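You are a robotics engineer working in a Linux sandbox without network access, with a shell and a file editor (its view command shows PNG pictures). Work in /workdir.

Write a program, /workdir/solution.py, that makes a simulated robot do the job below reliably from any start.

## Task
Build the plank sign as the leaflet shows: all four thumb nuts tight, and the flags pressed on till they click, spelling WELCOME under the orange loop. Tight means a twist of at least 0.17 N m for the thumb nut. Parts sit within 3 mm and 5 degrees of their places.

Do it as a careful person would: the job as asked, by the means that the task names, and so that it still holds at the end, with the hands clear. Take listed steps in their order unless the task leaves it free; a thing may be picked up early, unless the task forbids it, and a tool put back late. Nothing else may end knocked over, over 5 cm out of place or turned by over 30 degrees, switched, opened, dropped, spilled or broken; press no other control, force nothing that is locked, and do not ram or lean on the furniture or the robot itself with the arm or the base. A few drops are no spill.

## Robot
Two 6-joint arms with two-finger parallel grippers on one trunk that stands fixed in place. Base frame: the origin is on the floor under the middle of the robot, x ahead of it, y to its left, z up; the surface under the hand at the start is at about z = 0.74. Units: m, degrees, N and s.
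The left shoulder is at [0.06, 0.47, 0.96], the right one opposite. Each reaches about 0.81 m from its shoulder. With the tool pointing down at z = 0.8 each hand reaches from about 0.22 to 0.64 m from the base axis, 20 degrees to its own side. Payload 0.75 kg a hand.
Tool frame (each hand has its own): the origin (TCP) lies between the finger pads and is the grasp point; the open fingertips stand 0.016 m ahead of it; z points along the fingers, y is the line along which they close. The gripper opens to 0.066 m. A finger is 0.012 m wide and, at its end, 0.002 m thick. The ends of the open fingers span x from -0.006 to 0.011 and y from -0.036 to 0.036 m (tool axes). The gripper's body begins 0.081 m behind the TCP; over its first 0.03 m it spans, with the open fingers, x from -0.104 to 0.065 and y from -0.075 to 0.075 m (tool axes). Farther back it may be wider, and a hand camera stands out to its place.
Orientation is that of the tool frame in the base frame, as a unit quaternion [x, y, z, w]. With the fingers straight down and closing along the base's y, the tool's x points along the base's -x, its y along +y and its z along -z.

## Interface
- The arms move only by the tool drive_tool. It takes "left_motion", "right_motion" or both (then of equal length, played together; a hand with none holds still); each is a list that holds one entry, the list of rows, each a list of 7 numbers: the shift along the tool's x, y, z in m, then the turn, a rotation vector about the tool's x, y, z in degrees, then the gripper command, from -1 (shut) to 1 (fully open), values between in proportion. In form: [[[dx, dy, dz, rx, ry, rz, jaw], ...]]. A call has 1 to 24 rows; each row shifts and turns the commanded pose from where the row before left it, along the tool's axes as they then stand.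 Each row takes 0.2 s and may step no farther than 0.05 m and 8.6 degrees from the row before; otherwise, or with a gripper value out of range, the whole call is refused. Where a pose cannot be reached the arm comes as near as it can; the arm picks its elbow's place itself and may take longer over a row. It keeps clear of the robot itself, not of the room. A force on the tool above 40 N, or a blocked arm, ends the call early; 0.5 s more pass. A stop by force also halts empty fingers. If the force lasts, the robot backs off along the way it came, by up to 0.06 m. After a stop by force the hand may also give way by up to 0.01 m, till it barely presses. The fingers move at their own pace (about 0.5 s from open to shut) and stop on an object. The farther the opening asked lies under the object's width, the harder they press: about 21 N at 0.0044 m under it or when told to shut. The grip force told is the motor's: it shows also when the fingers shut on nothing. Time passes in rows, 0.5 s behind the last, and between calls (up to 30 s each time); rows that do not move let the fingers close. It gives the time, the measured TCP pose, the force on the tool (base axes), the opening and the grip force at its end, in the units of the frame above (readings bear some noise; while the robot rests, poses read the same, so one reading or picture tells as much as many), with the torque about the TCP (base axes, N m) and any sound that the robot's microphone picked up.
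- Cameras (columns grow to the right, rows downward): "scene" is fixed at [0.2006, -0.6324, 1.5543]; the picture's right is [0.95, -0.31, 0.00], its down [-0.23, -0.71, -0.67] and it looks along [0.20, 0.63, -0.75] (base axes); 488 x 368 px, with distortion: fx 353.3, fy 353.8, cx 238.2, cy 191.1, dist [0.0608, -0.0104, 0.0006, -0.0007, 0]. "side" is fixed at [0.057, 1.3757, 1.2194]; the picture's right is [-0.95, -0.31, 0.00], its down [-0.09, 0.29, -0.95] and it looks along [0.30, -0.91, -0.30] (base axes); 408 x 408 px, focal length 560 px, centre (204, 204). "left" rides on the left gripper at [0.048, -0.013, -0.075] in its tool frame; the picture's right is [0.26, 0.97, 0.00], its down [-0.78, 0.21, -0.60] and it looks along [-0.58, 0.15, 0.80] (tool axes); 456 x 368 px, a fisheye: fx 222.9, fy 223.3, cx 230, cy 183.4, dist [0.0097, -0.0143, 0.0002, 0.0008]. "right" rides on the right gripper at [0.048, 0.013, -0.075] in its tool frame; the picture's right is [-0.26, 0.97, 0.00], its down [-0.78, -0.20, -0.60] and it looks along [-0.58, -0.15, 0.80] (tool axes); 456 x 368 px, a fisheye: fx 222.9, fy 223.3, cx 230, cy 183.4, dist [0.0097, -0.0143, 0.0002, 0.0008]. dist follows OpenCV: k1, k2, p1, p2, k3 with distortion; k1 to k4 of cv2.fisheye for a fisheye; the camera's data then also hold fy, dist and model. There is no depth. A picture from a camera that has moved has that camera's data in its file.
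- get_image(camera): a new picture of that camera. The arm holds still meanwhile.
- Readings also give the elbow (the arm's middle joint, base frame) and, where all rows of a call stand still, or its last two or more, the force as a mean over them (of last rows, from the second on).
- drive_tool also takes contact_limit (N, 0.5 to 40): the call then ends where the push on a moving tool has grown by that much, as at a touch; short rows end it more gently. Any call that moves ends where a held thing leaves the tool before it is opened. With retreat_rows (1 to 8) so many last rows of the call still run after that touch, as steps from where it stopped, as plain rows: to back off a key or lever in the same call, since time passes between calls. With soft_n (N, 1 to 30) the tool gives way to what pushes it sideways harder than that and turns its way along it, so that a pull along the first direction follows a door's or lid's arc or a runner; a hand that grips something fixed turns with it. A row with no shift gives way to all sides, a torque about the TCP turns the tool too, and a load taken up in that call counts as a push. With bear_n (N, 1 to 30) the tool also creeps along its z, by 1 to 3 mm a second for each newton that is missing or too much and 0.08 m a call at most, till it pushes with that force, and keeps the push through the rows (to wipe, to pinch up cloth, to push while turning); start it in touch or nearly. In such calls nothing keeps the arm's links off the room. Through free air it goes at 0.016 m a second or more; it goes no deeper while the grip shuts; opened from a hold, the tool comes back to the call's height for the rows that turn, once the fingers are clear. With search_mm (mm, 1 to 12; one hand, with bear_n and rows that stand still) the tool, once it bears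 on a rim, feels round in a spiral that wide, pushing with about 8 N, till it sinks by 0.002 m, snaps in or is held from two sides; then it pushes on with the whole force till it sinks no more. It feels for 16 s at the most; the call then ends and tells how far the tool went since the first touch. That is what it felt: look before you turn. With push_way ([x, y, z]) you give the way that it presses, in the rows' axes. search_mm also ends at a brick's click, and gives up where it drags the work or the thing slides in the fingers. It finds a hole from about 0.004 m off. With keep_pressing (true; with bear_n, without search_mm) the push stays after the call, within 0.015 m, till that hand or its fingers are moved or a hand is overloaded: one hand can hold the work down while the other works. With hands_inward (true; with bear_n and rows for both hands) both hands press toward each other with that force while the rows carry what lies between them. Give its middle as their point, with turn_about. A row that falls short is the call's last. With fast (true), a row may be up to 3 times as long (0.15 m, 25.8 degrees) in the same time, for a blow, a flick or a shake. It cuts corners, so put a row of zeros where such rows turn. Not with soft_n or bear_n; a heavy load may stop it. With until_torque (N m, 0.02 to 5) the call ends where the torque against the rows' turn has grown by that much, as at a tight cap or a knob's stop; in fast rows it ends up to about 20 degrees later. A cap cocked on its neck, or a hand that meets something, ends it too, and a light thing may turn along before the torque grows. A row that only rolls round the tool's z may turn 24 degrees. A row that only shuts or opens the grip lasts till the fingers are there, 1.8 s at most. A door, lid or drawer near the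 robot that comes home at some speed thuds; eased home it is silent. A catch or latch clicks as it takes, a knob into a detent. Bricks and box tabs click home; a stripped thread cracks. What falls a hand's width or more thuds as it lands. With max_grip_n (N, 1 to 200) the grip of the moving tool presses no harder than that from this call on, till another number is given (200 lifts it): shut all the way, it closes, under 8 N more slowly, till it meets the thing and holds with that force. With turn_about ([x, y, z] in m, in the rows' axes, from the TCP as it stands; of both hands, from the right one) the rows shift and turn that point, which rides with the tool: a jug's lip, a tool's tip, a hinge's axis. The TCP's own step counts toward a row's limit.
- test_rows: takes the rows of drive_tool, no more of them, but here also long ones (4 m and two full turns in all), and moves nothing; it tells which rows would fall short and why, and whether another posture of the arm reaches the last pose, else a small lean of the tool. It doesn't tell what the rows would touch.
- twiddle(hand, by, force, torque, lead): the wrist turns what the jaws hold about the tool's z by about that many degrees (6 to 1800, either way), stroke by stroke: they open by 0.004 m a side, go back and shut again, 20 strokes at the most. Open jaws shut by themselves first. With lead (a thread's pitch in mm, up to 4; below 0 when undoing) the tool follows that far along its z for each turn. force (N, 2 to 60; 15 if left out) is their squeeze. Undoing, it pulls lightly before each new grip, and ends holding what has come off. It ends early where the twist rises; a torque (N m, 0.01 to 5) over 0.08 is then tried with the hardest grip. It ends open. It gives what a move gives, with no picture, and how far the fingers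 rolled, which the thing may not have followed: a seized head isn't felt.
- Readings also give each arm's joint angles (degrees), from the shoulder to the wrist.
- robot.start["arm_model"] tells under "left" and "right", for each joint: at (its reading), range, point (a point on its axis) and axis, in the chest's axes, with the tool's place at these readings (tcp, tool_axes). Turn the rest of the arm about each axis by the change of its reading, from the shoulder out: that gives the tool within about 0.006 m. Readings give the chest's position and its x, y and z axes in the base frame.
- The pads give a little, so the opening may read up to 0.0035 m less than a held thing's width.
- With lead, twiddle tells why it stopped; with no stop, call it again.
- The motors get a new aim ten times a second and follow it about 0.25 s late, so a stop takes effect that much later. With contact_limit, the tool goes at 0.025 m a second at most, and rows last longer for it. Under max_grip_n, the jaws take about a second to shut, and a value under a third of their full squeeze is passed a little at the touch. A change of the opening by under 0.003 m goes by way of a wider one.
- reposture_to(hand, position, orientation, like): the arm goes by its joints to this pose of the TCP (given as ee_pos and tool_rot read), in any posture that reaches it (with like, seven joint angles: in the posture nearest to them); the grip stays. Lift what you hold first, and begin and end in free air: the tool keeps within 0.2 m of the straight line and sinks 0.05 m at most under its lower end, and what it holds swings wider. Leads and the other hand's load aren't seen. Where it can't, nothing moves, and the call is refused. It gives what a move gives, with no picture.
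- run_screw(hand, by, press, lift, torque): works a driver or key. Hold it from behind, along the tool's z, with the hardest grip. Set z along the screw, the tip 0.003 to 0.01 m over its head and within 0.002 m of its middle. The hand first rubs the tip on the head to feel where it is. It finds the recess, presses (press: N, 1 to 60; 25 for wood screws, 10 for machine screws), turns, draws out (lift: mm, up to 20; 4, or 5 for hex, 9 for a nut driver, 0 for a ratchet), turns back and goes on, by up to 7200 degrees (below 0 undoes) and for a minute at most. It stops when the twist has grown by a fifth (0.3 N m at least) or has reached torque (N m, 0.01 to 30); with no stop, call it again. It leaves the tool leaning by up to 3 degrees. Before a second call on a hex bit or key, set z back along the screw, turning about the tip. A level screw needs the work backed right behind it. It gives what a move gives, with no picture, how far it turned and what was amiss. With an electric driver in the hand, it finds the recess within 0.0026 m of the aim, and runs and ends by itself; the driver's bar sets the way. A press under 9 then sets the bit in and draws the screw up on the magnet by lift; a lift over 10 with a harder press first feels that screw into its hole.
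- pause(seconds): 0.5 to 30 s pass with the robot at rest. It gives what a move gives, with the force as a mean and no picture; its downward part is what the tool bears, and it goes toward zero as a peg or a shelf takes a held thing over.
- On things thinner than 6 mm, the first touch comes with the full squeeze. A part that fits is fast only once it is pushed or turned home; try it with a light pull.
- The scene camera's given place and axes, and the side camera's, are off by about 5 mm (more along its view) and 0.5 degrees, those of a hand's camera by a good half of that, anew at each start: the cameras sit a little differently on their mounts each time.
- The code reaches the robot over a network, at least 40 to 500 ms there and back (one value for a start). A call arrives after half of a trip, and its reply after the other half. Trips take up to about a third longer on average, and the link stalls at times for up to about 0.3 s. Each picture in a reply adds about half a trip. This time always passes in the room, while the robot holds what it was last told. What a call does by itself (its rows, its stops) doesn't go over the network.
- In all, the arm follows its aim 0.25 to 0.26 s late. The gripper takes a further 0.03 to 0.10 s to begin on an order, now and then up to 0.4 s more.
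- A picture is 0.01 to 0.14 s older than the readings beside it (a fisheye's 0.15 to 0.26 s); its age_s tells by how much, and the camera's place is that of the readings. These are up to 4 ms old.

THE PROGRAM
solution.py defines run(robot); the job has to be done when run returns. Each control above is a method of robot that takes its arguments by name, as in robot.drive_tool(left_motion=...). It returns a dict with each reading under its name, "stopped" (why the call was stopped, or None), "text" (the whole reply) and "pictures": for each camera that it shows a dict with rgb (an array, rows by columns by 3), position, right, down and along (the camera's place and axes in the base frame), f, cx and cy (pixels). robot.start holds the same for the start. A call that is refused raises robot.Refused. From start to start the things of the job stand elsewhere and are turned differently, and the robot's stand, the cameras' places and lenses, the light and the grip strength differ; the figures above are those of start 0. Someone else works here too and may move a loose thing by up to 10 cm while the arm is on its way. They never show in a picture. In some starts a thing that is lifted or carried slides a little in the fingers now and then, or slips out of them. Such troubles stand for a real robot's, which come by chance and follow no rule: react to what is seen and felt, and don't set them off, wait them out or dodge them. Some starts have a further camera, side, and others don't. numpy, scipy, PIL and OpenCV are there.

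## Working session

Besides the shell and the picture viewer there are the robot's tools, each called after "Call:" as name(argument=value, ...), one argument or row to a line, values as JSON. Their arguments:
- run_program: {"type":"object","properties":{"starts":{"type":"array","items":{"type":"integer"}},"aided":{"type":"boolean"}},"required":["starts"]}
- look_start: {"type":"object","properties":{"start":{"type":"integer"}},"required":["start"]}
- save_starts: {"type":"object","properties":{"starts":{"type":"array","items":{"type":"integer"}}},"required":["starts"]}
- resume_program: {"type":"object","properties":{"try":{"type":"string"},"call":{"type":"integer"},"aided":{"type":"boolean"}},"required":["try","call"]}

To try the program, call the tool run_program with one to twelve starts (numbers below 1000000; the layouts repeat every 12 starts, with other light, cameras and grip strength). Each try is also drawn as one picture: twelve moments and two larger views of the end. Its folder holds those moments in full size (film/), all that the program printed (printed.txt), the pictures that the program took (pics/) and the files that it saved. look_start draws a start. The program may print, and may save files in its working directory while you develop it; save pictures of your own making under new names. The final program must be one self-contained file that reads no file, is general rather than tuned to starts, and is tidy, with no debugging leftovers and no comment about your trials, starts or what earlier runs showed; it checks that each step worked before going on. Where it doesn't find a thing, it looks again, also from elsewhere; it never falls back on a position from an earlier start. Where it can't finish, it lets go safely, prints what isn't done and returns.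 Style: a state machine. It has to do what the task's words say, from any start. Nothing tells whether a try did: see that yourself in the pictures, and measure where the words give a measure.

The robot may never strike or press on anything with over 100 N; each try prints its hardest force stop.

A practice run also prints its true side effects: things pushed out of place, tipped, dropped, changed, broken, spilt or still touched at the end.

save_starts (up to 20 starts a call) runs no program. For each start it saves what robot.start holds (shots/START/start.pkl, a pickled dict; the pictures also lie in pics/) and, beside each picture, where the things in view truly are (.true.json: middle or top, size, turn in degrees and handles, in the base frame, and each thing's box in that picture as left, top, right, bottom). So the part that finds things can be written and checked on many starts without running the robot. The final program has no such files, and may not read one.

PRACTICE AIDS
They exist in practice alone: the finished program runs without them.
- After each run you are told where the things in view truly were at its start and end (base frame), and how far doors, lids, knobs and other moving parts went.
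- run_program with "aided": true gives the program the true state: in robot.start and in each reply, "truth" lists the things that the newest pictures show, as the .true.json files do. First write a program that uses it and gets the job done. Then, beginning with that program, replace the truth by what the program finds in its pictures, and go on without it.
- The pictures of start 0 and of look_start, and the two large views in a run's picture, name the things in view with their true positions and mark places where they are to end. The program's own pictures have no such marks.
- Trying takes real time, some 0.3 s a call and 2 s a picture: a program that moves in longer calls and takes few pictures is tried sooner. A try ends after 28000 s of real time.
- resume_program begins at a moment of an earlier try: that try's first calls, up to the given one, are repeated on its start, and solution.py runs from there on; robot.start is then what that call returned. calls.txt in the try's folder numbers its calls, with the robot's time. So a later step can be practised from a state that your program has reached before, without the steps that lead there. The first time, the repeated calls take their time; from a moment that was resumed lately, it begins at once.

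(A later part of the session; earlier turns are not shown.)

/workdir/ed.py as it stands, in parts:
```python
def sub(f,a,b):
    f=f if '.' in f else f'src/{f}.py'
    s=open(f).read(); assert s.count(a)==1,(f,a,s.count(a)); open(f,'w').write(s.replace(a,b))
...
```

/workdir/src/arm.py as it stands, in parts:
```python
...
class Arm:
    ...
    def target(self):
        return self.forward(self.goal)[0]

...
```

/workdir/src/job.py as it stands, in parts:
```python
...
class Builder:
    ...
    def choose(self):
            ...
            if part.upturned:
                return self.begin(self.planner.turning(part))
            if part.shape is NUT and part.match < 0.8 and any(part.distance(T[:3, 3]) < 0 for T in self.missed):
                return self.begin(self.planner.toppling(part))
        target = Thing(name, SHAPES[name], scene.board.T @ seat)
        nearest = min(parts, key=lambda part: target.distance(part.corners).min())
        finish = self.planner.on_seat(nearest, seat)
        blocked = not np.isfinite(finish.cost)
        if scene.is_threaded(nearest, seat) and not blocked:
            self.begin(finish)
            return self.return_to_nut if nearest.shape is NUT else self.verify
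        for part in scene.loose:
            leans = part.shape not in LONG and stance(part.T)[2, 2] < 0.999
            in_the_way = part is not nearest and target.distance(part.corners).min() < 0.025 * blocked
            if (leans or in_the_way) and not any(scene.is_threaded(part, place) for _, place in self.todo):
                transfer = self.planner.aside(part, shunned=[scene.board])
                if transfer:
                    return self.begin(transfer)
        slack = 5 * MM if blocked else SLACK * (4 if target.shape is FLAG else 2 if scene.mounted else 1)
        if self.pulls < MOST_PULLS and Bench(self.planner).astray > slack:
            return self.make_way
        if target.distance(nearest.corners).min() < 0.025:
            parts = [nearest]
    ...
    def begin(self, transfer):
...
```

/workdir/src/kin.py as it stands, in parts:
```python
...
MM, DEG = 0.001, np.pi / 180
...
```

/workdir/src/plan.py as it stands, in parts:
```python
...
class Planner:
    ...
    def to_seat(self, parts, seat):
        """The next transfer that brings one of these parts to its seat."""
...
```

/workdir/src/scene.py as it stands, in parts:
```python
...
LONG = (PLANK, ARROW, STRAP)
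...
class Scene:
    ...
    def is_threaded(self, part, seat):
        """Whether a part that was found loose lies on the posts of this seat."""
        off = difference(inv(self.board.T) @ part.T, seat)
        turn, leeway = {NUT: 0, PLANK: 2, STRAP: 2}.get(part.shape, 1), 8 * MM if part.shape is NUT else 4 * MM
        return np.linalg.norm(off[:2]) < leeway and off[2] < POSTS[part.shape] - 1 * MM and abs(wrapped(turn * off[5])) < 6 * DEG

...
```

```bash
cd /workdir; cat src/arm.py; cat src/x.py
```

```text
FRICTION = np.radians([0.07, 0.78, 0.4, 0.12, 0.15, 0.1])
SAG = np.radians([0, -1.05, -0.47, 0, 0.1, 0])
JOINT_ROOM = np.radians([4, 0.5, 4, 4, 4, 4])
TRIM = 0.5 * DEG
WRIST_STIFFNESS = 0.16 / DEG
SWEEP_ROWS = 22
LOOSE = (1.5, 1.5, 1.5, 0.5, 0.5, 0.5)
WRIST, OPENING, TIP = 0.2, 66 * MM, 16 * MM
NEAREST, REACH, FARTHEST, SPAN = 0.24, 0.575, 0.594, 0.606
CLEAR = TABLE + 0.058
FLIP = down((0, 0, 0))
HAND_BODIES = [(Shape(box(34, 76), 0.040), 0.004, -0.024), (Shape(box(56, 124), 0.056), 0.0, -0.080),
               (Shape(box(190, 150), 0.080), -0.03, -0.155)]


class Trouble(Exception):
    """A step did not go as it should."""


class Arm:
    """One arm. Poses are those that the tool truly has, as far as the calibration knows."""

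    def __init__(self, robot, side):
        self.robot, self.side = robot, side
        self.outward = 1 if side == 'left' else -1
        self.chain = Chain(robot.start['arm_model'][side], np.array(robot.start['chest position']))
        self.shoulder = self.chain.point[1]
        self.clockwise = np.sign(self.chain.axis[5] @ self.chain.home[:3, 2])
        self.nominal_mount = inv(self.chain.home) @ View(robot.start['pictures'][side]).T
        self.mount = self.nominal_mount.copy()
        self.errors = np.zeros(12)
        self.jaw, self.held, self.wood, self.clicks, self.partner = 1.0, None, np.zeros(2), 0, None
        self.bodies = [Thing('hand', shape, pose(FLIP[:3, :3], (x, 0, z)), self) for shape, x, z in HAND_BODIES]
        self.halted(robot.start)

    def ask(self, control, **arguments):
        """Calls one of the robot's controls, and counts the catches that are heard to take or to come undone."""
        reply = getattr(self.robot, control)(**arguments)
        heard = reply.get('heard') or ''
        self.clicks += heard.count('snap') + heard.count('click') - heard.count('pop')
        return reply

    def read(self, reply):
        self.reply = reply
        self.reading = pose(Rot.from_quat(reply[self.side + '_tool_rot']).as_matrix(), reply[self.side + '_ee_pos'])
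        rough = np.radians(np.array(reply[self.side + '_joint angles'])[self.chain.used])
        self.joints = self.exact_joints(self.reading, rough)
        self.width = reply[self.side + '_width']
        self.force = np.array(reply[self.side + '_contact_force'])
        self.twist = reply[self.side + '_wrist_torque'][2]

    def exact_joints(self, reading, rough):
        joints = self.chain.inverse(reading, rough)
        return rough if joints is None or np.abs(joints - rough).max() > 3 * DEG else joints

    def halted(self, reply):
        """After a stop the robot aims anew, about where the arm stands."""
        self.read(reply)
        self.lead, self.adrift = np.zeros(6), True
        self.command = self.joints + self.offset(self.joints, self.lead)
        self.aim = self.chain.forward(self.command)[0]
        self.resume()

    def anchor(self):
        """Rows count from the robot's own aim, which it does not tell; a move by the joints makes that aim known."""
        self.command = self.joints + self.offset(self.joints, self.lead)
        self.aim = self.chain.forward(self.command)[0]
        self.read(self.ask('reposture_to', hand=self.side, position=self.aim[:3, 3].tolist(),
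                           orientation=Rot.from_matrix(self.aim[:3, :3]).as_quat().tolist(),
                           like=list(self.reply[self.side + '_joint angles'])))
        self.adrift = False
        self.resume()

    def offset(self, joints, lead):
        """How far the aim has to lie from the joints; at the shoulder, sag and friction grow with the reach."""
        reach = np.linalg.norm((self.chain.forward(joints)[0][:3, 3] - self.shoulder)[:2])
        return (lead + SAG) * [1, reach / 0.45, 1, 1, 1, 1]

    def resume(self, trimmed=False):
        """Takes the present place as the beginning of the next move; trimmed, the aim keeps its offset from it."""
        self.goal = self.joints.copy()
        most = TRIM * trimmed
        self.trim = np.clip(self.command - self.joints - self.offset(self.joints, self.lead), -most, most)

    def forward(self, joints):
        """The true pose at these joint readings, and how it changes with the twelve calibration errors."""
        T, J = self.chain.forward(joints + self.errors[:6])
        lever = np.c_[J, np.eye(6)[:, :3], np.r_[T[:3, :3], np.zeros((3, 3))]]
        T[:3, 3] += lever[:3, 6:] @ self.errors[6:]
        return T, lever

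    def inverse(self, T, seed):
        flange = pose(T[:3, :3], T[:3, 3] - self.errors[6:9] - T[:3, :3] @ self.errors[9:])
        joints = self.chain.inverse(flange, seed + self.errors[:6])
        return None if joints is None else joints - self.errors[:6]

    @property
    def tool(self):
        return self.forward(self.joints)[0]

    @property
    def target(self):
        return self.forward(self.goal)[0]

    def seen_in(self, view):
        return view.tool if view is not None and view.arm is self else self.tool

    def stretch(self, T):
        return np.linalg.norm(T[..., :3, 3] - WRIST * T[..., :3, 2] - self.shoulder, axis=-1)

    def slopes(self, T):
        """About how far the upper arm and the forearm lean from the vertical, the first apart from a constant."""
        stretch = self.stretch(T)
        height = T[..., 2, 3] - WRIST * T[..., 2, 2] - self.shoulder[2]
        middle, half = np.arccos(height / stretch), np.arccos(np.minimum(stretch / SPAN, 1))
        return middle - half, middle + half

    def strain(self, T, farthest):
        """What speaks against each of these poses: it grows toward the limits of the joints, and is infinite beyond."""
        stretch, roll, (stoop, droop) = self.stretch(T), np.abs(self.swing_and_roll(T)[1]), self.slopes(T)
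        spare = self.chain.range[1, 1] - self.chain.at[1] - stoop + self.slopes(self.chain.home)[0]
        out = (T[..., :3, 3] - WRIST * T[..., :3, 2] - self.shoulder)[..., :2]
        ahead = (T[..., :2, 2] * out).sum(-1) / np.linalg.norm(out, axis=-1)
        bend = ahead * np.cos(droop) - T[..., 2, 2] * np.sin(droop)
        cost = (np.maximum(stretch - 0.55, 0) / 0.02) ** 2 + np.maximum(3 - spare / (2 * DEG), 0) ** 2 + 0.3 * (roll / np.pi) ** 2
        reached = (stretch > NEAREST + 0.01) & (stretch < farthest) & (spare > 0.8 * DEG) & (roll < 166 * DEG)
        return np.where(reached & (bend > np.sin(17 * DEG)), cost, np.inf)

    def swing_and_roll(self, T):
        """About where the first and the last joint stand for poses with the hand about upright."""
        out, home = T[..., :3, 3] - WRIST * T[..., :3, 2] - self.shoulder, self.chain.home[:3, 3] - self.shoulder
        swing = np.arctan2(out[..., 1], out[..., 0]) - np.arctan2(home[1], home[0])
        roll = (heading(T) - heading(self.chain.home) - swing) * np.sign(self.chain.axis[5, 2])
        return self.chain.at[0] + swing * self.chain.axis[0, 2], wrapped(self.chain.at[5] + roll)

    def posture(self, T):
        """Joint readings for a pose with the hand about upright, or None where the arm does not get there."""
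        if not NEAREST < self.stretch(T) < FARTHEST:
            return None
        seed = self.chain.at.copy()
        seed[[0, 5]] = self.swing_and_roll(T)
        joints = self.inverse(T, seed)
        if joints is None:
            return None
        joints[5] = wrapped(joints[5])
        room = np.minimum(joints - self.chain.range[:, 0], self.chain.range[:, 1] - joints)
        return joints if (room > JOINT_ROOM).all() and joints[4] > 9 * DEG else None

    def line(self, T, step=0.03, start=None):
        """Joint readings along the straight way to a pose."""
        start = self.goal if start is None else start
        end = self.posture(T)
        if end is None:
            raise Trouble(f'the {self.side} hand does not reach {T[:3, 3].round(3)}')
        begin = self.forward(start)[0]
        middle = self.forward((start + end) / 2)[0]
        turn = sum(np.linalg.norm(difference(middle, other)[3:]) for other in (begin, T))
        count = int(max(np.linalg.norm(T[:3, 3] - begin[:3, 3]) / step, turn / (6.5 * DEG))) + 1
        path = []
        for share in np.arange(1, count + 1) / count:
            between = start + share * (end - start)
            wanted = pose(self.forward(between)[0][:3, :3], begin[:3, 3] + share * (T[:3, 3] - begin[:3, 3]))
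            joints = self.inverse(wanted, between) if self.stretch(wanted) < FARTHEST + 4 * MM else None
            path.append(between if joints is None else joints)
        return path

    def row(self, shift, turn):
        """The robot takes a row to 0.1 mm and 0.01 degrees, and its aim is reckoned on in the same way."""
        shift, turn = np.round(shift, 4), np.round(turn / DEG, 2)
        self.aim = self.aim @ pose(rotation(turn * DEG), shift)
        return [*shift.tolist(), *turn.tolist(), self.jaw]

    def rows_to(self, joints, lead):
        self.goal, self.lead, self.command = joints, lead, joints + self.offset(joints, lead) + self.trim
        wanted, rows = self.chain.forward(self.command)[0], []
        way = difference(wanted, self.aim)
        for left in range(int(max(np.linalg.norm(way[:3]) / 0.049, np.linalg.norm(way[3:]) / (8.5 * DEG))) + 1, 0, -1):
            step = inv(self.aim) @ wanted
            rows.append(self.row(step[:3, 3] / left, rotvec(step[:3, :3]) / left))
        return rows

    def still(self, count):
        return [[0.0] * 6 + [self.jaw]] * count

    def follow(self, path):
        """Drives through joint readings; each joint's aim leads it by what its friction holds back."""
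        rows = []
        for joints in path:
            self.trim = self.trim * np.exp(-np.abs(joints - self.goal) / (5 * DEG))
            rows += self.rows_to(joints, np.clip(self.lead + 8 * (joints - self.goal), -FRICTION, FRICTION))
        rows += self.still(2)
        for first in range(0, len(rows), 24):
            self.drive(rows[first:first + 24])

    def drive(self, rows):
        reply = self.ask('drive_tool', **{self.side + '_motion': [rows]})
        self.read(reply)
        if reply['stopped'] or 'out of reach' in reply['text']:
            self.halted(reply)
            self.partner.halted(reply)
            raise Trouble(reply['stopped'] or f'the {self.side} hand fell short')

    def move(self, T, step=0.03):
        self.follow(self.line(T, step))

    def shift(self, by, step=0.03):
        self.move(pose(None, by) @ self.target, step)

    def way_up(self, height):
        """The way straight up to a height of the TCP; at the end of the reach it draws the hand in a little."""
        here = self.target
        if here[2, 3] > height - 2 * MM:
            return [self.goal]
        above = raised(here, height - here[2, 3])
        inward = lift(unit((self.shoulder - here[:3, 3])[:2]))
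        return self.line(pose(None, inward * max(self.stretch(above) - FARTHEST + 4 * MM, 0)) @ above, 0.015)

    def travel(self, T):
        """Goes up, across and down to a pose, so that the fingers and their load pass over all that lies about."""
        load = self.held.shape.height + 0.05 * self.held.shape.radius if self.held else 0
        height = max(CLEAR + TIP + load, T[2, 3])
        if self.adrift:
            self.follow(self.way_up(height + 0.02))
            self.anchor()
        path = self.way_up(height)
        path += path[-1:] + self.line(raised(T, height - T[2, 3]), 0.03 if self.held else 0.045, path[-1])
        self.follow(path + path[-1:] + self.line(T, 0.015, path[-1]))

    def park(self):
        home = down((0.3, 0.45 * self.outward, 0.98))
        if np.linalg.norm(home[:3, 3] - self.target[:3, 3]) > 0.02:
            path = self.way_up(CLEAR + 0.05)
            self.follow(path + self.line(home, 0.045, path[-1]))
        if self.adrift:
            self.anchor()

    def nudge(self, twist, leeway):
        """A small correction from where the tool stands, by the joints that give it with the least turning."""
        self.resume(True)
        before, J = self.joints, self.forward(self.joints)[1][:, :6] / leeway[:, None]
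        change = np.zeros(6)
        for _ in range(3):
            cost = np.where(change * self.lead < 0, 4.0, 1.0) / (0.6 * DEG) ** 2
            change = np.linalg.solve(J.T @ J + np.diag(cost), J.T @ (twist / leeway))
        moving = np.abs(change) > 0.025 * DEG
        limit = np.where(moving, np.sign(change) * FRICTION, self.lead)
        self.drive(self.rows_to(before + change, self.lead + 0.85 * (limit - self.lead)) + self.still(1))
        stuck = moving & ((self.joints - before) * np.sign(change) < 0.4 * np.abs(change))
        self.lead = np.where(stuck, 0.7 * limit, limit)

    def creep(self, T, leeway, tries=8):
        """Takes out what the arm's weight and friction leave of the way to a pose."""
        leeway = np.array(leeway) * UNITS
        for n in range(tries):
            miss = difference(T, self.tool)
            if (np.abs(miss) < leeway * (1 + 0.15 * n)).all():
                break
            self.nudge(miss, leeway)
        self.resume(True)

    def settle(self, T, leeway=LOOSE, step=0.01):
        self.move(T, step)
        self.creep(T, leeway)

    def wiggle(self, end, tight, radius, yaw, pace):
        """Sinks to a pose while the tool sweeps to and fro. Over the last, tight stretch it may come to rest sooner."""
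        middle = self.target
        depth, stalled, phase, clicks = (middle - end)[2, 3], 0.0, np.pi * np.random.randint(9), self.clicks
        for _ in range(int(depth / pace) + 8):
            path, left = [self.goal], (self.tool - end)[2, 3]
            if left < 0.7 * MM or stalled > 3 * MM or self.clicks > clicks:
                break
            sink = min(left, pace if left < tight + 3 * MM else 2 * MM)
            way = difference(end, middle) * sink / left
            way[2] = -sink
            for _ in range(SWEEP_ROWS):
                phase, middle = phase + 30 * DEG, shifted(middle, way / SWEEP_ROWS)
                lean = radius / (WRIST + TIP) * np.sin(phase) * np.array([np.cos(0.22 * phase), np.sin(0.22 * phase), 0])
                turn = rotation(lean + UP * yaw * np.clip(1 - left / depth, 0, 1) * np.sin(1.37 * phase))
                joints = self.inverse(middle @ pose(turn, (turn[:, 2] - UP) * WRIST), path[-1])
                path.append(path[-1] if joints is None else joints)
            self.follow(path[1:])
            above = (self.tool - end)[2, 3]
            stalled = max(stalled + sink - (left - above), 0) * (above < tight + 2 * MM)
        self.move(middle, 1 * MM)

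    def bear_down(self, force, farthest):
        """Presses down step by step till something clicks or the force is reached; tells whether either came."""
        clicks = self.clicks
        for _ in range(int(farthest / (2 * MM))):
            self.shift(-2 * MM * UP, 1 * MM)
            if self.clicks > clicks or self.force[2] > force:
                return True
        return False

    def ease(self):
        self.resume()
        self.lead = np.zeros(6)
        self.follow([self.goal])

    @property
    def rolled(self):
        """The last joint's command, counted clockwise for a hand that points down."""
        return self.command[5] * self.clockwise

    @property
    def wound_up(self):
        """The twist with which the last joint pulls clockwise, from how far it lags behind its command."""
        return (self.command - self.joints)[5] * self.clockwise * WRIST_STIFFNESS

    def roll_to(self, angle, lean=(0, 0, 0)):
        """Turns the last joint. That shakes the other joints loose, so they are eased but for a slight lean."""
        turn = angle - self.rolled
        count = int(abs(turn) / (23.5 * DEG)) + 1
        self.resume()
        joints = self.joints + np.linalg.lstsq(self.forward(self.joints)[1][:, :6], np.r_[lean, 0, 0, 0], rcond=1e-3)[0]
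        rows = self.rows_to(np.r_[joints[:5], self.command[5]], np.zeros(6))
        self.goal[5] = self.command[5] = angle * self.clockwise
        self.drive(rows + [self.row(np.zeros(3), UP * turn / count) for _ in range(count)] + self.still(1))

    def aim_jaws(self, width):
        self.jaw = float(np.clip(2 * width / OPENING - 1, -1, 1))

    def grip(self, width):
        if self.wound_up > 0.35:
            self.ease()
        self.aim_jaws(width)
        self.drive(self.still(1))

    def picture(self):
        view = View(self.ask('get_image', camera=self.side)['pictures'][self.side], self)
        self.joints = view.joints
        return view
import pickle, time, os, traceback, builtins, json
np.set_printoptions(precision=1,suppress=True,linewidth=200)
G=globals()
OUT=None
def print(*a): builtins.print(*a,file=OUT)
def f1(a): return '['+' '.join(f'{x:.1f}' for x in np.ravel(a))+']'
class Spy:
    def __init__(s,r): s.r=r; s.start=r.start; s.Refused=r.Refused; s.truth=r.start.get('truth'); s.n=0; s.log=[]; s.clock=0
    def __getattr__(s,n):
        def f(**k):
            s.n+=1
            o=getattr(s.r,n)(**k)
            if n=='get_image': s.truth=o.get('truth')
            s.clock=o.get('clock',s.clock)
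            s.log.append(dict(kind=n,args=k,reply=o))
            t=' ; '.join(x for x in o['text'].split('\n') if not x.startswith(('left_','right_','clock','chest','left joints','right joints','stops so far','stopped in')))
            if n!='get_image' and (t or o['stopped']): print(f'   >{s.n}',t[:150],'|',(o['stopped'] or '')[:100])
            return o
        return f
class Put(pickle.Pickler):
    def persistent_id(s,o):
        if isinstance(o,Spy): return 'robot'
        if isinstance(o,(Shape,type)):
            for k,v in G.items():
                if v is o: return k
            for i,(sh,_,_) in enumerate(HAND_BODIES):
                if sh is o: return i
class Get(pickle.Unpickler):
    def persistent_load(s,k): return s.robot if k=='robot' else HAND_BODIES[k][0] if isinstance(k,int) else G[k]
def restore(path,robot):
    u=Get(open(path,'rb')); u.robot=robot; b,name,robot.n=u.load(); b.__dict__.setdefault('way',None); b.__dict__.setdefault('choices',0); b.__dict__.setdefault('missed',[]); return b,getattr(b,name)
def draw(v,scale=2,gam=.8):
    im=np.ascontiguousarray(((v.rgb.clip(0,255)[:,:,::-1]/255)**gam*255*(0.55+0.45*v.clear[...,None])).astype(np.uint8)); im=cv2.resize(im,None,fx=scale,fy=scale,interpolation=cv2.INTER_CUBIC)
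    for g in getattr(v,'groups',[]):
        u=v.project(apply(inv(v.T)@g.thing.seen_in(v),g.P))
        for p,h in zip((u+.5)*scale-.5,g.hit): cv2.circle(im,(int(p[0]*16),int(p[1]*16)),12,(255,255,0) if h else (0,0,255),-1,cv2.LINE_AA,4)
    return im
NM=dict(W='orange l',E='cream',L='purple l',C='green l',O='yellow',M='pink')
def true_of(truth,thing):
    best=None
    for t in truth or []:
        n=t['name']; x,y,z=t['centre']; yaw=t['yaw']; top=t['foot_top_z'][1]
        if NM.get(thing.name,thing.name) not in n: continue
        if 'board' in n: T=flat(x,y,.754,yaw)@pose(None,(0,-.0205,0))
        elif 'black' in n: T=flat(x,y,z+.0003,yaw)@pose(None,(-.0085,0,0))
        elif 'plank' in n: T=flat(x,y,z+.004,yaw)
        elif 'strap' in n: T=flat(x,y,z+.0025,yaw+90)
        elif 'nut' in n: T=flat(x,y,z+.0065,yaw)
        else: T=flat(x,y,z+.006,yaw)@pose(None,(0,.003,0))
        d=np.linalg.norm((T-thing.T)[:2,3])
        if d<.06 and (best is None or d<best[0]): best=d,T,t['tilt']
    return best
def versus(b,thing,view=None):
    """estimate minus truth; for parts on or over the board both relative to the board"""
    r=true_of(b.robot.truth,thing)
    if not r: return ''
    T,U=thing.seen_in(view),r[1]; rb=true_of(b.robot.truth,b.scene.board)
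    sym={PLANK:2,STRAP:2,NUT:0}.get(thing.shape,1); ang=lambda A,B:wrapped((heading(A)-heading(B))*sym)/sym/DEG if sym else 0
    if thing.parent is not None and rb and b.scene.board.distance(T[:3,3])<0:
        T,U=inv(b.scene.board.T)@T,inv(rb[1])@U
        return f'err{f1(np.r_[(T-U)[:3,3]/MM,ang(T,U)])} trueoff{f1(np.r_[(U-b.seat)[:3,3]/MM,ang(U,b.seat)])} tilt {r[2]}'
    return f'err{f1(np.r_[(T-U)[:3,3]/MM,ang(T,U)])}'+f' tilt {r[2]}'*(r[2]>3)
_look,_gaps,_adjust,_shut=Builder.look,Builder.gaps,adjust,Builder.shut
LAST=[]
def adjust(views,*a,**k): LAST[:]=views; return _adjust(views,*a,**k)
def look(b,arm,thing,watcher=None,extra=(),steady=False):
    before=thing.T; import io; buf=io.BytesIO(); Put(buf).dump((b,arm,thing,watcher,extra,steady)); k=len(b.robot.log)
    try: return _look(b,arm,thing,watcher,extra,steady)
    finally:
        pickle.dump((buf.getvalue(),[l['reply'] for l in b.robot.log[k:]]),open(f'k{b.robot.n:04d}.pkl','wb'))
        cv2.imwrite(f'o{b.robot.n:04d}.jpg',np.hstack([draw(v) for v in LAST[:2]]))
        s=f'  {b.robot.n} look {thing.name[:6]}{"UP"*thing.upturned} m{thing.match:.2f}/{thing.support:.0f} mv{f1((difference(thing.T,before)/UNITS)[[0,1,2,5]])} {versus(b,thing)} F{f1(arm.force)}'
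        for t in list(extra)+[arm.held]*bool(arm.held): s+=f' || {t.name[:6]} m{t.match:.2f}/{t.support:.0f} {versus(b,t,LAST[0])}'
        print(s)
def gaps(b,steady=False):
    g=_gaps(b,steady); print('      gaps',f1(g[0]/MM),f1(g[1]/MM),'hand',f1(difference(b.part.local,inv(b.transfer.grasp.T))/UNITS),f'w{b.arm.width/MM:.1f}'); return g
def shut(arm,thing,width):
    try: _shut(arm,thing,width)
    finally: print(f'      shut {arm.width/MM:.1f} of {width/MM:.1f} F{f1(arm.force)}')
_roll=Arm.roll_to
def roll_to(a,angle,*x,**k):
    r=_roll(a,angle,*x,**k); print(f'      roll {angle/DEG:.0f} lag {a.wound_up:.2f} tq {a.twist} w{a.width/MM:.1f} p{f1(a.tool[:3,3]/MM)} F{f1(a.force)}'); return r
Builder.look,Builder.gaps,Builder.shut,Arm.roll_to=look,gaps,staticmethod(shut),roll_to
_wig=Arm.wiggle
def wiggle(a,end,*x):
    n=a.robot.n; _wig(a,end,*x); print(f'      wiggle {a.robot.n-n} left {(a.tool-end)[2,3]/MM:.1f} F{f1(a.force)}')
Arm.wiggle=wiggle
DROP=[False]
_drive=Arm.drive
def drive(a,rows):
    if DROP[0] and a.held and len(rows)>6:
        DROP[0]=False; k=np.random.randint(3,len(rows)-1); jaw=float(np.clip(2*(a.width+3*MM)/OPENING-1,-1,1))
        _drive(a,rows[:k]+[r[:6]+[jaw] for r in rows[k:k+3]]); a.grip(0); a.halted(a.reply); a.partner.halted(a.reply)
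        raise Trouble(f'practice drop in row {k} of {len(rows)}')
    _drive(a,rows)
Arm.drive=drive
def announce(b,name):
    s=f'{b.robot.n} t={b.robot.clock:.0f} {name.upper()}'
    if name=='fetch':
        t=b.transfer; s+=f' {t.part.name} {t.arm.side} tilt {np.degrees(np.arccos(np.clip(-t.grasp.T[2,2],-1,1))):.0f} open {(t.grasp.opening-t.grasp.width)/MM:.0f} cost {t.cost:.1f} from {f1(t.part.T[:3,3]/MM)} to {f1(t.place[:3,3]/MM)} {["mount","relay","relay turn","topple"][t.purpose]}'
    if name=='drag': p=b.way[0]; s+=f' {p.arm.side} tilt {p.tilt} of {len(b.way)} {f1(p.path[0]/UNITS[[0,1,5]])} -> {f1(p.path[-1]/UNITS[[0,1,5]])}'
    print(s)
def run(robot):
    global OUT
    OUT=open('out.txt','w',buffering=1)
    robot=Spy(robot); conf=json.load(open('/workdir/v/conf.json'))
    if robot.start.get('clock',0)>0: b,state=restore(conf['resume'],robot); state=getattr(b,conf.get('state') or state.__name__)
    else: b=Builder(robot); state=b.survey
    T0=time.time()
    if b.arms[0].__dict__.get('partner') is None: b.arms[0].partner,b.arms[1].partner=b.arms[::-1]
    try:
        exp=conf.get('exp',{}).get(os.getcwd().split('start')[-1])
        if exp: exec(open(exp).read(),{**G,'b':b}); state=None
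        while state:
            name=state.__name__; announce(b,name); n=robot.n; t0=time.process_time()
            Put(open(f'c{n:04d}_{name}.pkl','wb')).dump((b,name,n))
            if b.setbacks>conf.get('setbacks',99) or len(b.todo)<=conf.get('left',-1) or time.time()-T0>conf.get('wall',1e9): break
            done=b.__dict__.setdefault('dropped',[])
            DROP[0]=name in('present','relay') and b.part.shape is not FLAG and done.count(len(b.todo))<(3 if b.part.shape is NUT else 1) and np.random.rand()<conf.get('drop',{}).get(b.part.name.split()[-1],0)*(b.part.name==b.todo[0][0])
            if DROP[0]: done.append(len(b.todo))
            try: state=b.step(state)
            finally:
                if robot.log: pickle.dump(robot.log,open(f'l{n:04d}_{name}.pkl','wb')); robot.log=[]
            if name=='survey': print('   ',' '.join(f'{t.name[:2]} m{t.match:.2f}' for t in b.scene.things if t),f'cpu {time.process_time()-t0:.0f}')
    except Exception: print(traceback.format_exc())
    builtins.print('setbacks',b.setbacks,'todo',len(b.todo))
```

```bash
cd /workdir; sed -n 125,262p runs/044_start89/out.txt | grep -v '      roll' | cut -c1-230; echo ======; sed -n 164,200p runs/044_start90/out.txt | cut -c1-230;  echo ======; sed -n 100,125p runs/044_start91/out.txt | cut -c1-230
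```

```text
271 t=560 CHOOSE
271 t=560 FETCH nut right tilt 0 open 16 cost 0.2 from [395.4 -180.7 757.1] to [407.5 -84.4 777.9] mount
  274 look nut m1.00/21 mv[1.0 1.2 -2.6 -0.0] err[-0.6 4.6 -2.1 0.0] F[2.0 0.0 4.1]
  276 look nut m1.00/19 mv[0.3 0.0 0.5 -0.0] err[-0.3 4.6 -1.6 0.0] F[2.8 0.9 5.0]
      shut 23.5 of 25.5 F[-2.7 -2.2 4.2]
279 t=574 PRESENT
present: practice drop in row 3 of 24
282 t=579 RECOVER
288 t=589 SURVEY
    bo m0.93 pu m1.00 bl m0.91 gr m0.99 st m0.99 st m0.97 L m1.00 O m0.99 C m0.98 E m0.99 E m0.99 M m0.98 W m0.98 nu m0.96 nu m0.96 nu m0.91 nu m0.99 cpu 22
329 t=652 CHOOSE
329 t=652 FETCH nut right tilt 0 open 16 cost 0.2 from [394.3 -181.5 757.1] to [406.6 -84.8 779.5] mount
  331 look nut m1.00/21 mv[1.0 1.5 -2.4 0.0] err[-0.7 4.0 -1.9 0.0] F[1.6 0.5 4.3]
  333 look nut m1.00/19 mv[0.0 0.2 0.7 0.0] err[-0.6 4.2 -1.2 0.0] F[2.0 1.1 3.8]
      shut 23.5 of 25.5 F[-4.5 -2.5 3.5]
335 t=682 PRESENT
  338 look board m0.80/24 mv[-0.3 0.4 -0.0 -0.1] err[-4.9 2.7 -0.4 1.1] F[-5.7 7.1 1.8]
  345 look board m0.85/9 mv[1.1 -1.3 -2.8 0.1] err[-3.8 1.4 -3.2 1.2] F[2.0 1.3 5.0] || nut m0.77/12 err[0.4 2.0 2.3 0.0] trueoff[-1.9 -0.0 32.5 0.0] tilt 0
      gaps [-1.5 1.9 34.8] [-1.5 1.9 34.8] hand [0.8 -0.2 -0.3 -0.0 0.1 -0.0] w23.5
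345 t=702 THREAD
  347 look board m0.91/8 mv[0.2 -0.4 -0.2 -0.3] err[-3.6 1.0 -3.4 0.9] F[-0.5 -1.0 1.6] || nut m1.00/12 err[1.6 0.6 2.4 0.0] trueoff[-3.9 -0.1 10.5 0.0] tilt 0
      gaps [-2.3 0.5 12.9] [-2.3 0.5 12.9] hand [0.8 -0.1 -0.3 -0.0 0.2 -0.0] w23.5
  356 look board m0.73/8 mv[0.1 -0.4 -0.3 0.0] err[-3.5 0.6 -3.7 0.9] F[-3.7 -5.8 2.2] || nut m1.00/12 err[1.2 1.2 1.9 0.0] trueoff[-1.9 -1.0 10.5 0.0] tilt 0
      gaps [-0.7 0.2 12.4] [-0.7 0.2 12.4] hand [0.8 -0.1 -0.2 -0.1 0.2 -0.0] w23.5
      wiggle 9 left 3.8 F[3.0 4.0 9.0]
  366 look board m1.00/8 mv[-0.1 -0.1 0.1 -0.5] err[-3.7 2.5 -3.7 0.4] F[3.0 4.0 9.0] || nut m1.00/12 err[0.5 -0.4 1.7 0.0] trueoff[0.1 -0.0 5.5 0.0] tilt 0
      gaps [0.5 -0.4 7.2] [0.5 -0.4 7.2] hand [-0.0 -0.2 -1.4 -0.1 0.3 0.0] w22.7
  368 look board m1.00/8 mv[0.1 -0.4 0.1 -0.1] err[-3.6 2.1 -3.6 0.4] F[9.8 10.0 -7.3] || nut m1.00/12 err[0.3 0.1 1.3 0.0] trueoff[0.1 -0.0 6.5 0.0] tilt 0
      gaps [0.4 0.1 7.8] [0.4 0.1 7.8] hand [-0.5 -0.1 -1.5 -0.1 0.4 0.0] w22.4
  377 look board m1.00/8 mv[0.1 0.2 -0.4 -0.0] err[-3.4 2.3 -4.0 0.4] F[0.3 3.1 11.9] || nut m1.00/12 err[0.0 -0.6 1.3 0.0] trueoff[0.1 -0.0 5.5 0.0] tilt 0
      gaps [0.1 -0.6 6.8] [0.1 -0.6 6.8] hand [-0.7 -0.2 -1.3 -0.1 0.5 0.0] w22.4
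      wiggle 6 left -0.1 F[1.9 4.0 10.1]
  384 look board m1.00/9 mv[-0.1 -0.5 -0.1 0.0] err[-3.6 1.8 -4.1 0.4] F[1.9 4.0 10.1] || nut m1.00/12 err[0.3 -0.6 0.4 0.0] trueoff[-0.9 -0.0 5.5 0.0] tilt 0
      gaps [-0.6 -0.7 5.9] [-0.6 -0.7 5.9] hand [-0.9 -0.2 -4.7 -0.1 0.4 0.0] w22.4
384 t=799 START_NUT
384 t=799 RUN_DOWN
  386 look board m1.00/10 mv[-0.1 0.8 3.5 0.2] err[-3.6 2.6 -0.6 0.6] F[2.0 3.3 6.6] || nut m1.00/19 err[0.7 0.0 -0.2 0.0] trueoff[-0.9 -0.0 5.5 0.0] tilt 0
      shut 24.1 of 25.5 F[-2.3 -1.9 -0.4]
  399 look board m0.00/0 mv[0.2 -0.6 -0.8 0.3] err[-4.4 3.0 -1.4 0.9] F[5.3 5.0 -0.3] || nut m1.00/18 err[-1.1 1.0 -0.9 0.0] trueoff[1.1 -1.0 5.5 0.0] tilt 0
      shut 23.2 of 25.5 F[9.8 11.4 -1.0]
  408 look board m0.00/0 mv[-0.8 -1.0 -0.3 -0.6] err[-4.2 3.1 -1.7 0.3] F[3.7 4.6 -0.2] || nut m1.00/18 err[-0.4 -0.2 -0.4 0.0] trueoff[0.1 -0.0 4.5 0.0] tilt 0
      shut 23.0 of 25.5 F[-0.2 -0.1 0.5]
  416 look board m0.00/0 mv[0.0 -0.5 0.2 0.0] err[-5.2 2.5 -1.4 0.3] F[-2.2 -2.5 -0.8] || nut m1.00/17 err[0.7 -1.2 0.0 0.0] trueoff[-0.9 1.0 3.5 0.0] tilt 0
      shut 23.2 of 25.5 F[3.0 4.1 -1.3]
  425 look board m0.00/0 mv[0.1 -0.7 -0.1 0.1] err[-5.1 2.9 -1.5 0.4] F[-6.5 -6.3 -0.9] || nut m0.95/18 err[-0.2 -1.1 -0.3 0.0] trueoff[0.1 1.0 2.5 0.0] tilt 0
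      shut 23.2 of 25.5 F[2.4 2.9 -1.2]
  434 look board m0.00/0 mv[0.5 -0.3 0.1 0.1] err[-4.6 2.5 -1.4 0.4] F[-7.1 -6.6 -0.1] || nut m1.00/18 err[0.9 -0.0 -0.3 0.0] trueoff[-0.9 -0.0 1.5 0.0] tilt 0
      shut 23.0 of 25.5 F[2.5 3.3 0.2]
  464 look board m0.00/0 mv[0.1 -0.6 0.0 -0.1] err[-4.5 2.9 -1.4 0.4] F[-5.0 -5.5 -1.1] || nut m1.00/18 err[-0.1 -1.0 -0.1 0.0] trueoff[0.1 1.0 0.5 0.0] tilt 0
      shut 23.2 of 25.5 F[11.9 13.2 -1.2]
489 t=948 TIGHTEN
  491 look board m1.00/11 mv[1.2 -0.3 1.2 0.3] err[-4.4 2.6 -0.2 0.7] F[-8.5 -8.4 1.2] || nut m1.00/18 err[-0.1 -1.3 -1.3 0.0] trueoff[0.1 1.0 -0.5 0.0] tilt 0
      shut 22.7 of 25.5 F[8.4 10.1 -0.9]
504 t=966 VERIFY
  509 look board m1.00/8 mv[-0.4 -0.9 -3.2 -0.1] err[-4.7 2.7 -3.4 0.5] F[-3.7 -4.0 1.6] || nut m1.00/22 err[-0.4 -1.3 0.5 0.0] trueoff[0.1 1.0 -0.5 0.0] tilt 0
done: nut
======
417 t=906 CHOOSE
417 t=906 FETCH nut right tilt 0 open 16 cost 4.5 from [406.4 -127.2 757.1] to [321.4 -1.0 775.2] relay
  421 look nut m0.97/22 mv[1.6 1.5 -3.0 0.0] err[-6.0 1.3 -2.4 0.0] F[1.3 2.1 3.9]
  424 look nut m0.95/20 mv[0.3 0.3 1.4 0.0] err[-5.7 1.6 -1.1 0.0] F[0.7 0.2 -5.9]
      shut 23.8 of 25.5 F[-0.1 1.3 4.6]
426 t=930 RELAY
relay: practice drop in row 12 of 18
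428 t=935 RECOVER
434 t=944 SURVEY
    bo m0.91 pu m0.99 bl m0.89 gr m0.98 st m0.99 st m1.00 L m0.99 C m0.97 E m1.00 W m0.97 E m0.99 M m0.96 O m0.89 nu m0.97 nu m0.94 nu m0.94 nu m0.92 cpu 23
475 t=1011 CHOOSE
475 t=1011 FETCH nut left tilt 0 open 16 cost 0.2 from [321.8 -5.1 775.0] to [312.6 241.3 779.9] mount
  478 look nut m0.96/24 mv[-0.0 -0.1 -0.9 -0.0] err[-7.2 -0.2 -0.4 0.0] F[-8.3 14.9 0.9]
  480 look nut m0.95/20 mv[0.1 0.2 0.7 0.0] err[-7.2 0.1 0.3 0.0] F[0.0 -0.6 3.0]
      shut 24.0 of 25.5 F[2.4 -6.4 5.6]
482 t=1045 PRESENT
present: practice drop in row 16 of 24
484 t=1051 RECOVER
490 t=1059 SURVEY
    bo m0.90 pu m0.97 bl m0.90 gr m0.99 st m0.98 st m0.99 C m0.98 L m0.99 E m1.00 W m0.97 E m0.99 M m0.98 O m0.92 nu m0.94 nu m0.89 nu m0.90 nu m0.94 cpu 21
531 t=1126 CHOOSE
======
  303 look board m0.91/167 mv[0.2 -0.5 -0.4 -0.1] err[-5.4 1.6 -1.8 0.0] F[12.5 -13.0 -4.4] || purple m0.95/214 err[-0.0 0.6 -0.0 -0.0] trueoff[-0.4 -0.5 0.0 0.0] tilt 0
done: purple plank
303 t=572 CHOOSE
303 t=572 FETCH black plank left tilt 0 open 16 cost 4.9 from [423.1 478.0 762.3] to [404.8 194.2 768.1] relay
  306 look black  m0.93/192 mv[0.7 0.3 -0.3 -0.3] err[-3.7 0.6 -2.3 -0.3] F[-8.3 -0.3 -0.8]
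  309 look black  m0.95/185 mv[-0.0 -0.2 -0.6 -0.0] err[-3.7 0.4 -2.9 -0.4] F[-0.7 -0.4 3.6]
      shut 39.4 of 41.0 F[-1.1 1.2 4.2]
311 t=589 RELAY
   >312  | stopped in row 10 (left hand): the held thing left the tool; the commanded pose is now the measured 
relay: stopped in row 10 (left hand): the held thing left the tool; the commanded pose is now the measured one
312 t=592 RECOVER
318 t=599 SURVEY
    bo m0.83 pu m0.99 E m0.99 E m0.99 O m0.99 L m1.00 W m0.96 M m0.94 gr m0.98 C m0.99 bl m0.95 st m0.96 st m0.96 nu m0.95 nu m0.94 nu m0.91 nu m0.84 cpu 37
359 t=663 CHOOSE
359 t=663 FETCH black plank left tilt 0 open 16 cost 5.0 from [422.8 478.0 762.6] to [405.2 192.9 769.7] relay
  362 look black  m0.94/191 mv[0.4 0.0 -0.6 -0.3] err[-4.3 1.0 -2.3 -0.7] F[-7.9 -0.6 3.1]
  364 look black  m0.96/185 mv[0.1 -0.2 -0.4 -0.0] err[-4.3 0.9 -2.7 -0.8] F[2.4 1.6 4.8]
      shut 39.4 of 41.0 F[2.2 0.2 6.4]
366 t=704 RELAY
371 t=714 CHOOSE
371 t=714 FETCH black plank left tilt 0 open 16 cost 0.4 from [405.2 192.9 769.7] to [362.3 93.0 761.9] mount
  374 look black  m0.92/197 mv[-2.9 0.4 -1.0 -0.2] err[-5.2 0.1 -1.6 0.2] F[-4.7 2.9 -0.7]
  376 look black  m0.97/187 mv[0.1 -0.8 0.1 -0.1] err[-5.1 -0.7 -1.5 0.1] F[0.9 0.9 4.4]
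      shut 39.4 of 41.0 F[-1.3 0.0 2.0]
379 t=729 PRESENT
  385 look board m0.89/157 mv[-0.3 0.5 -0.4 -0.3] err[-4.5 -0.8 -0.6 -0.0] F[2.5 -3.6 3.6] || black  m0.97/240 err[-2.2 -0.3 -1.1 -0.7] trueoff[-0.1 -0.5 47.3 1.0] tilt 1
```

```bash
cd /workdir; cat src/fit.py | sed -n 1,140p; cat ed.py build.sh; ls runs/044_start81/c03*
```

```text
OUTLINE, FOOT, CREASE, IN_HOLE, ON_POST = range(5)


def tint(rgb):
    """Colour apart from brightness: red against green, and blue against green."""
    light = np.log(np.maximum(rgb, 0) + 10)
    return np.stack([light[..., 0] - light[..., 1], light[..., 2] - light[..., 1]], -1)


def edge_points(shape, eye, focal, holes, rim):
    """Points on the edges that are seen from the eye: place, tangent, a point just inside, kind, blur in pixels."""
    rows = []

    def add(P, tangent, inward, kind, doubt=0.0):
        rows.append(np.c_[P, np.broadcast_to(tangent, P.shape), P + 0.2 * MM * inward, np.full(len(P), kind),
                          np.broadcast_to(doubt, len(P))])

    def pixels(P, step, tangent):
        ray = P - eye
        across = np.cross(ray, tangent)
        return focal * np.abs(across @ step) / np.linalg.norm(across, axis=1) / np.linalg.norm(ray, axis=1)

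    for a, side, length, normal in zip(shape.outline, shape.sides, shape.lengths, lift(shape.normals)):
        count = max(1, int(length / (3 * MM)))
        P = lift(a + side * ((np.arange(count) + 0.5) / count)[:, None], rim)
        tangent = lift(side / length)
        if (eye - P[0]) @ normal < 0:
            add(P, tangent, -normal, OUTLINE)
            continue
        wall = pixels(P, UP * shape.wall, tangent)
        wide = wall > 3.5
        add(P[wide], tangent, -normal, CREASE)
        add(P[wide] - UP * shape.wall, tangent, UP, FOOT, 0.3)
        add(P[~wide] - UP * shape.wall * 0.6, tangent, -normal, OUTLINE, wall[~wide] * 0.6)
    around = lift(ring(1.0, 12))
    for centre in shape.holes if holes else ():
        add(lift(centre) + around * shape.hole_radius, np.cross(UP, around), around, IN_HOLE)
    for x, y, height, tip in shape.posts:
        levels, radii = np.array([0, height - 2 * (POST - tip), height]), np.array([POST, POST, tip])
        ray = unit([x, y, height / 2] - eye)
        side = unit(np.cross(UP, ray))
        normals = np.delete(ring(1.0, 12), (0, 6), 0) @ [side, np.cross(ray, side)]
        span = np.linalg.norm(normals[:, :2], axis=1, keepdims=True)
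        outermost = (levels * normals[:, 2:] + radii * span).argmax(1)
        add(lift([x, y] + radii[outermost, None] * normals[:, :2] / span, levels[outermost]), np.cross(ray, normals),
            -normals, ON_POST, 0.3)
        shank = np.arange(1 * MM, levels[1], 1.5 * MM / np.hypot(*ray[:2]))
        for outward in (side, -side):
            add(lift(np.tile([x, y], (len(shank), 1)), shank) + outward * POST, np.cross(ray, side), -outward, ON_POST)
    rows = np.vstack(rows)
    return rows[:, :3], rows[:, 3:6], rows[:, 6:9], rows[:, 9].astype(int), rows[:, 10]


def find_edges(view, X, tangents, inner, reach, masked=True):
    """Looks across each expected edge; gives its strongest steps with the colours on both sides."""
    at = view.project(X)
    along = view.project(X + 0.2 * MM * tangents) - at
    spacing = np.linalg.norm(along, axis=1) * 15
    along /= np.linalg.norm(along, axis=1)[:, None] + 1e-12
    normal = np.c_[along[:, 1], -along[:, 0]]
    normal *= np.where(((view.project(inner) - at) * normal).sum(1) > 0, -1, 1)[:, None]
    steps = np.arange(-reach - 2.5, reach + 2.6, 0.5)
    line = at[:, None] + steps[:, None] * normal[:, None]
    colour = sum(sample(view.rgb, line + k * along[:, None], cv2.INTER_CUBIC) for k in (-1.2, 0, 1.2)) / 3
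    clear = (sample(view.clear, line)[:, 5:-5] > 0.99) | (not masked)
    light = np.sqrt(np.maximum(colour, 0) + 10)
    strength = np.linalg.norm(light[:, 7:-3] - light[:, 3:-7], axis=2)
    soft = np.minimum(np.linalg.norm(light[:, 10:] - light[:, 7:-3], axis=2),
                      np.linalg.norm(light[:, 3:-7] - light[:, :-10], axis=2))
    peak = np.zeros_like(clear)
    peak[:, 1:-1] = (strength[:, 1:-1] > strength[:, :-2]) & (strength[:, 1:-1] >= strength[:, 2:])
    sharp = np.maximum(strength - 0.8 * soft, 0) * (peak & clear)
    best = np.argsort(-sharp, 1)[:, :max(4, reach // 4)].clip(1, strength.shape[1] - 2)
    row = np.arange(len(X))[:, None]
    rise = np.linalg.norm(colour[:, 7:-3] - colour[:, 3:-7], axis=2)
    a, b, c = (rise[row, best + k] for k in (-1, 0, 1))
    offset = steps[5:-5][best] + 0.25 * np.clip((a - c) / np.minimum(a - 2 * b + c, -1e-9), -3, 3)
    return dict(at=at, normal=normal, offset=offset, strength=sharp[row, best], spacing=spacing,
                inside=colour[row, best + 1], outside=colour[row, best + 9])


class Edges:
    """The edges of one thing in one picture."""

    def __init__(self, view, thing, others, reach):
        self.view, self.thing, self.count = view, thing, 0
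        frame = inv(view.T) @ thing.seen_in(view)
        eye = inv(frame)[:3, 3]
        if eye[2] < 0.01:
            return
        P, tangent, inner, kind, doubt = edge_points(thing.shape, eye, view.f[0], not thing.mounted, -COLLAR * thing.upturned)
        X = apply(frame, P)
        keep = (X[:, 2] > 0.02) & (sample(view.clear, view.project(X)) > 0.99)
        for other in others:
            if other is not thing and keep.any() and not (other.name == 'hand' and other.parent is view.arm):
                into = inv(other.seen_in(view)) @ view.T
                keep &= ~other.shape.hides(into[:3, 3], apply(into, X), 1.5 * MM)
        self.count = int(keep.sum())
        if not self.count:
            return
        self.P, self.kind, self.doubt = P[keep], kind[keep], doubt[keep]
        found = find_edges(view, X[keep], tangent[keep] @ frame[:3, :3].T, apply(frame, inner[keep]), reach)
        self.normal = found['normal']
        self.place = (found['at'] * self.normal).sum(1)[:, None] + found['offset']
        self.share = np.where(self.kind < IN_HOLE, np.minimum(1, found['spacing'] / 4), 0.7)
        self.counted = self.share * (np.isin(self.kind, (OUTLINE, IN_HOLE)) | (thing.shape is not NUT))
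        self.merit = self.judge(found, frame)
        self.noise = view.grain / (found['strength'] + 1e-3)

    def judge(self, found, frame):
        view, thing = self.view, self.thing
        inside, outside = tint(found['inside']), tint(found['outside'])
        merit = np.minimum(found['strength'] / (3 * view.grain), 1) ** 2 * np.sqrt(found['strength'])
        face = view.project(apply(frame, self.P[self.kind <= CREASE] * [0.8, 0.6, 0]))
        face = face[sample(view.clear, face) > 0.99] if len(face) else face
        brighter = found['inside'].sum(2) > found['outside'].sum(2)
        if thing.shape is BOARD:
            greyer = (inside - outside) @ [-0.6, 0.8]
            on_wood = (np.abs(inside - outside).max(2) < 0.12) & (found['outside'].sum(2) > 0.65 * found['inside'].sum(2))
            off_the_brink = (self.P @ thing.seen_in(view)[0, :3] > -0.05)[:, None]
            gates = [on_wood | off_the_brink, 1.05 - brighter, 0.05 + brighter, 1, np.clip(0.3 + greyer * 6, 0.05, 1)]
            return merit * np.choose(self.kind[:, None], gates)
        if len(face) > 3:
            own = np.median(tint(sample(view.rgb, face)), axis=0)
            spread = 0.12 + 0.3 * np.linalg.norm(own)
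            like_in, like_out = (np.exp(-0.5 * ((side - own) ** 2).sum(2) / spread ** 2) for side in (inside, outside))
            outline = 0.03 + like_in * (1.05 - like_out)
            brass = np.clip((inside - outside) @ [3, -5], 0, 1)
            gates = [outline, outline, 0.03 + 0.5 * like_in * like_out, like_in * brighter, like_out * brass]
            merit = merit * np.choose(self.kind[:, None], gates)
        return merit

    def misses(self):
        """Distances in pixels to the edges found, how they change with a shift, and the points in the base frame."""
        view = self.view
        world = apply(self.thing.seen_in(view), self.P)
        X = apply(inv(view.T), world)
        at = (view.project(X) * self.normal).sum(1)
        slope = np.stack([(view.project(X + 1e-5 * axis) * self.normal).sum(1) - at for axis in view.T[:3, :3]], 1)
        return at[:, None] - self.place, slope / 1e-5, world
def sub(f,a,b):
    f=f if '.' in f else f'src/{f}.py'
    s=open(f).read(); assert s.count(a)==1,(f,a,s.count(a)); open(f,'w').write(s.replace(a,b))
def between(f,a,b,new):
    f=f if '.' in f else f'src/{f}.py'
    s=open(f).read(); assert s.count(a)==1,(f,a,s.count(a)); i=s.index(a); j=s.index(b,i); open(f,'w').write(s[:i]+new+s[j:])
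#!/bin/bash
# ./build.sh [harness]: joins the sources into solution.py
cd /workdir; python3 - "$@" <<'PY'
import sys
parts=[open(f'src/{f}.py').read() for f in 'kin shapes cam fit arm calib find scene plan drag job'.split()]
imports=['from collections import namedtuple','','import cv2','import numpy as np','from scipy.optimize import linear_sum_assignment','from scipy.spatial.transform import Rotation as Rot']
body=['\n'.join(l for l in p.split('\n') if not l.startswith(('import ','from '))).strip('\n') for p in parts]
head=open('src/head.txt').read()
text=head+'\n'.join(imports)+'\n\n'+'\n\n\n'.join(body)+'\n'
for f in sys.argv[1:]: text+='\n\n'+open(f'src/{f}.py').read()
open('solution.py','w').write(text)
PY
python3 -m py_compile solution.py
runs/044_start81/c0336_choose.pkl
runs/044_start81/c0336_verify.pkl
runs/044_start81/c0341_push.pkl
runs/044_start81/c0348_verify.pkl
runs/044_start81/c0352_push.pkl
runs/044_start81/c0364_verify.pkl
runs/044_start81/c0368_push.pkl
runs/044_start81/c0376_verify.pkl
runs/044_start81/c0380_push.pkl
runs/044_start81/c0380_recover.pkl
runs/044_start81/c0383_survey.pkl
```

```bash
cd /workdir; python3 - <<'E'
from ed import *
sub('job','''        if scene.is_threaded(nearest, seat) and not blocked:
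            self.begin(finish)
''','''        if scene.is_threaded(nearest, seat) and not blocked:
            perched = nearest.shape in LONG and (nearest.T - target.T)[2, 3] > 5 * MM
            anew = perched and self.planner.to_seat([nearest], seat)
            if anew:
                return self.begin(anew)
            self.begin(finish)
''')
E
./build.sh x; cat v/exp_turn.py; echo '{"setbacks":14,"wall":1000,"left":14,"resume":"/workdir/runs/044_start81/c0336_choose.pkl"}' > v/conf.json; sed -n 330,340p runs/044_start81/calls.txt | cut -c1-150; ls runs/044_start89/c0* | tail -20; cat src/kin.py | grep -n -A8 'def stance'
```

```text
_grip=Arm.grip
def grip(a,w):
    _grip(a,w)
    if TRACE[0]:
        v=a.picture(); t=[(t['centre'],t['tilt']) for t in b.robot.truth if 'nut' in t['name'] and np.hypot(t['centre'][0]-a.tool[0,3],t['centre'][1]-a.tool[1,3])<.06]
        cv2.imwrite(f'g{b.robot.n:04d}.jpg',draw(v)); print('      grip',w,'w',a.width,'tips',f1(apply(a.tool,(PAD,0,TIP))/MM),t,f1(a.force))
Arm.grip=grip; TRACE=[1]
state=b.choose; turns=0
while state and turns<5 and b.setbacks<6:
    name=state.__name__
    if name=='present':   # upright: flip it again for another trial
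        b.set_down(b.origin); b.let_go(); b.part.lay(level(b.origin)); part=b.part
        tr=b.planner.turning(part); state=b.begin(tr); continue
    announce(b,name); state=b.step(state); turns+=name=='turn_over'
330 655.3 s get_image
331 656.9 s drive_tool
332 657.0 s get_image
333 660.8 s drive_tool
334 660.9 s get_image
335 664.7 s drive_tool
336 664.8 s get_image
337 697.0 s drive_tool
338 698.1 s drive_tool
339 702.9 s drive_tool
340 703.0 s get_image
runs/044_start89/c0243_choose.pkl
runs/044_start89/c0243_fetch.pkl
runs/044_start89/c0252_present.pkl
runs/044_start89/c0254_thread.pkl
runs/044_start89/c0267_release.pkl
runs/044_start89/c0268_verify.pkl
runs/044_start89/c0271_choose.pkl
runs/044_start89/c0271_fetch.pkl
runs/044_start89/c0279_present.pkl
runs/044_start89/c0282_recover.pkl
runs/044_start89/c0288_survey.pkl
runs/044_start89/c0329_choose.pkl
runs/044_start89/c0329_fetch.pkl
runs/044_start89/c0335_present.pkl
runs/044_start89/c0345_thread.pkl
runs/044_start89/c0384_run_down.pkl
runs/044_start89/c0384_start_nut.pkl
runs/044_start89/c0489_tighten.pkl
runs/044_start89/c0504_verify.pkl
runs/044_start89/c0509_choose.pkl
71:def stance(T):
72-    """A pose made level, unless it clearly leans."""
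73-    return T if T[2, 2] < np.cos(6 * DEG) else level(T)
74-
75-
76-def down(p, yaw=0.0, pitch=0.0):
77-    """The pose, or the poses, of a tool that points down, turned about the vertical and pitched forward."""
78-    yaw, pitch = np.broadcast_arrays(np.radians(yaw), np.radians(pitch))
79-    ahead, left = (np.stack([np.cos(turn), np.sin(turn), 0 * turn], -1) for turn in (yaw, yaw + np.pi / 2))
```

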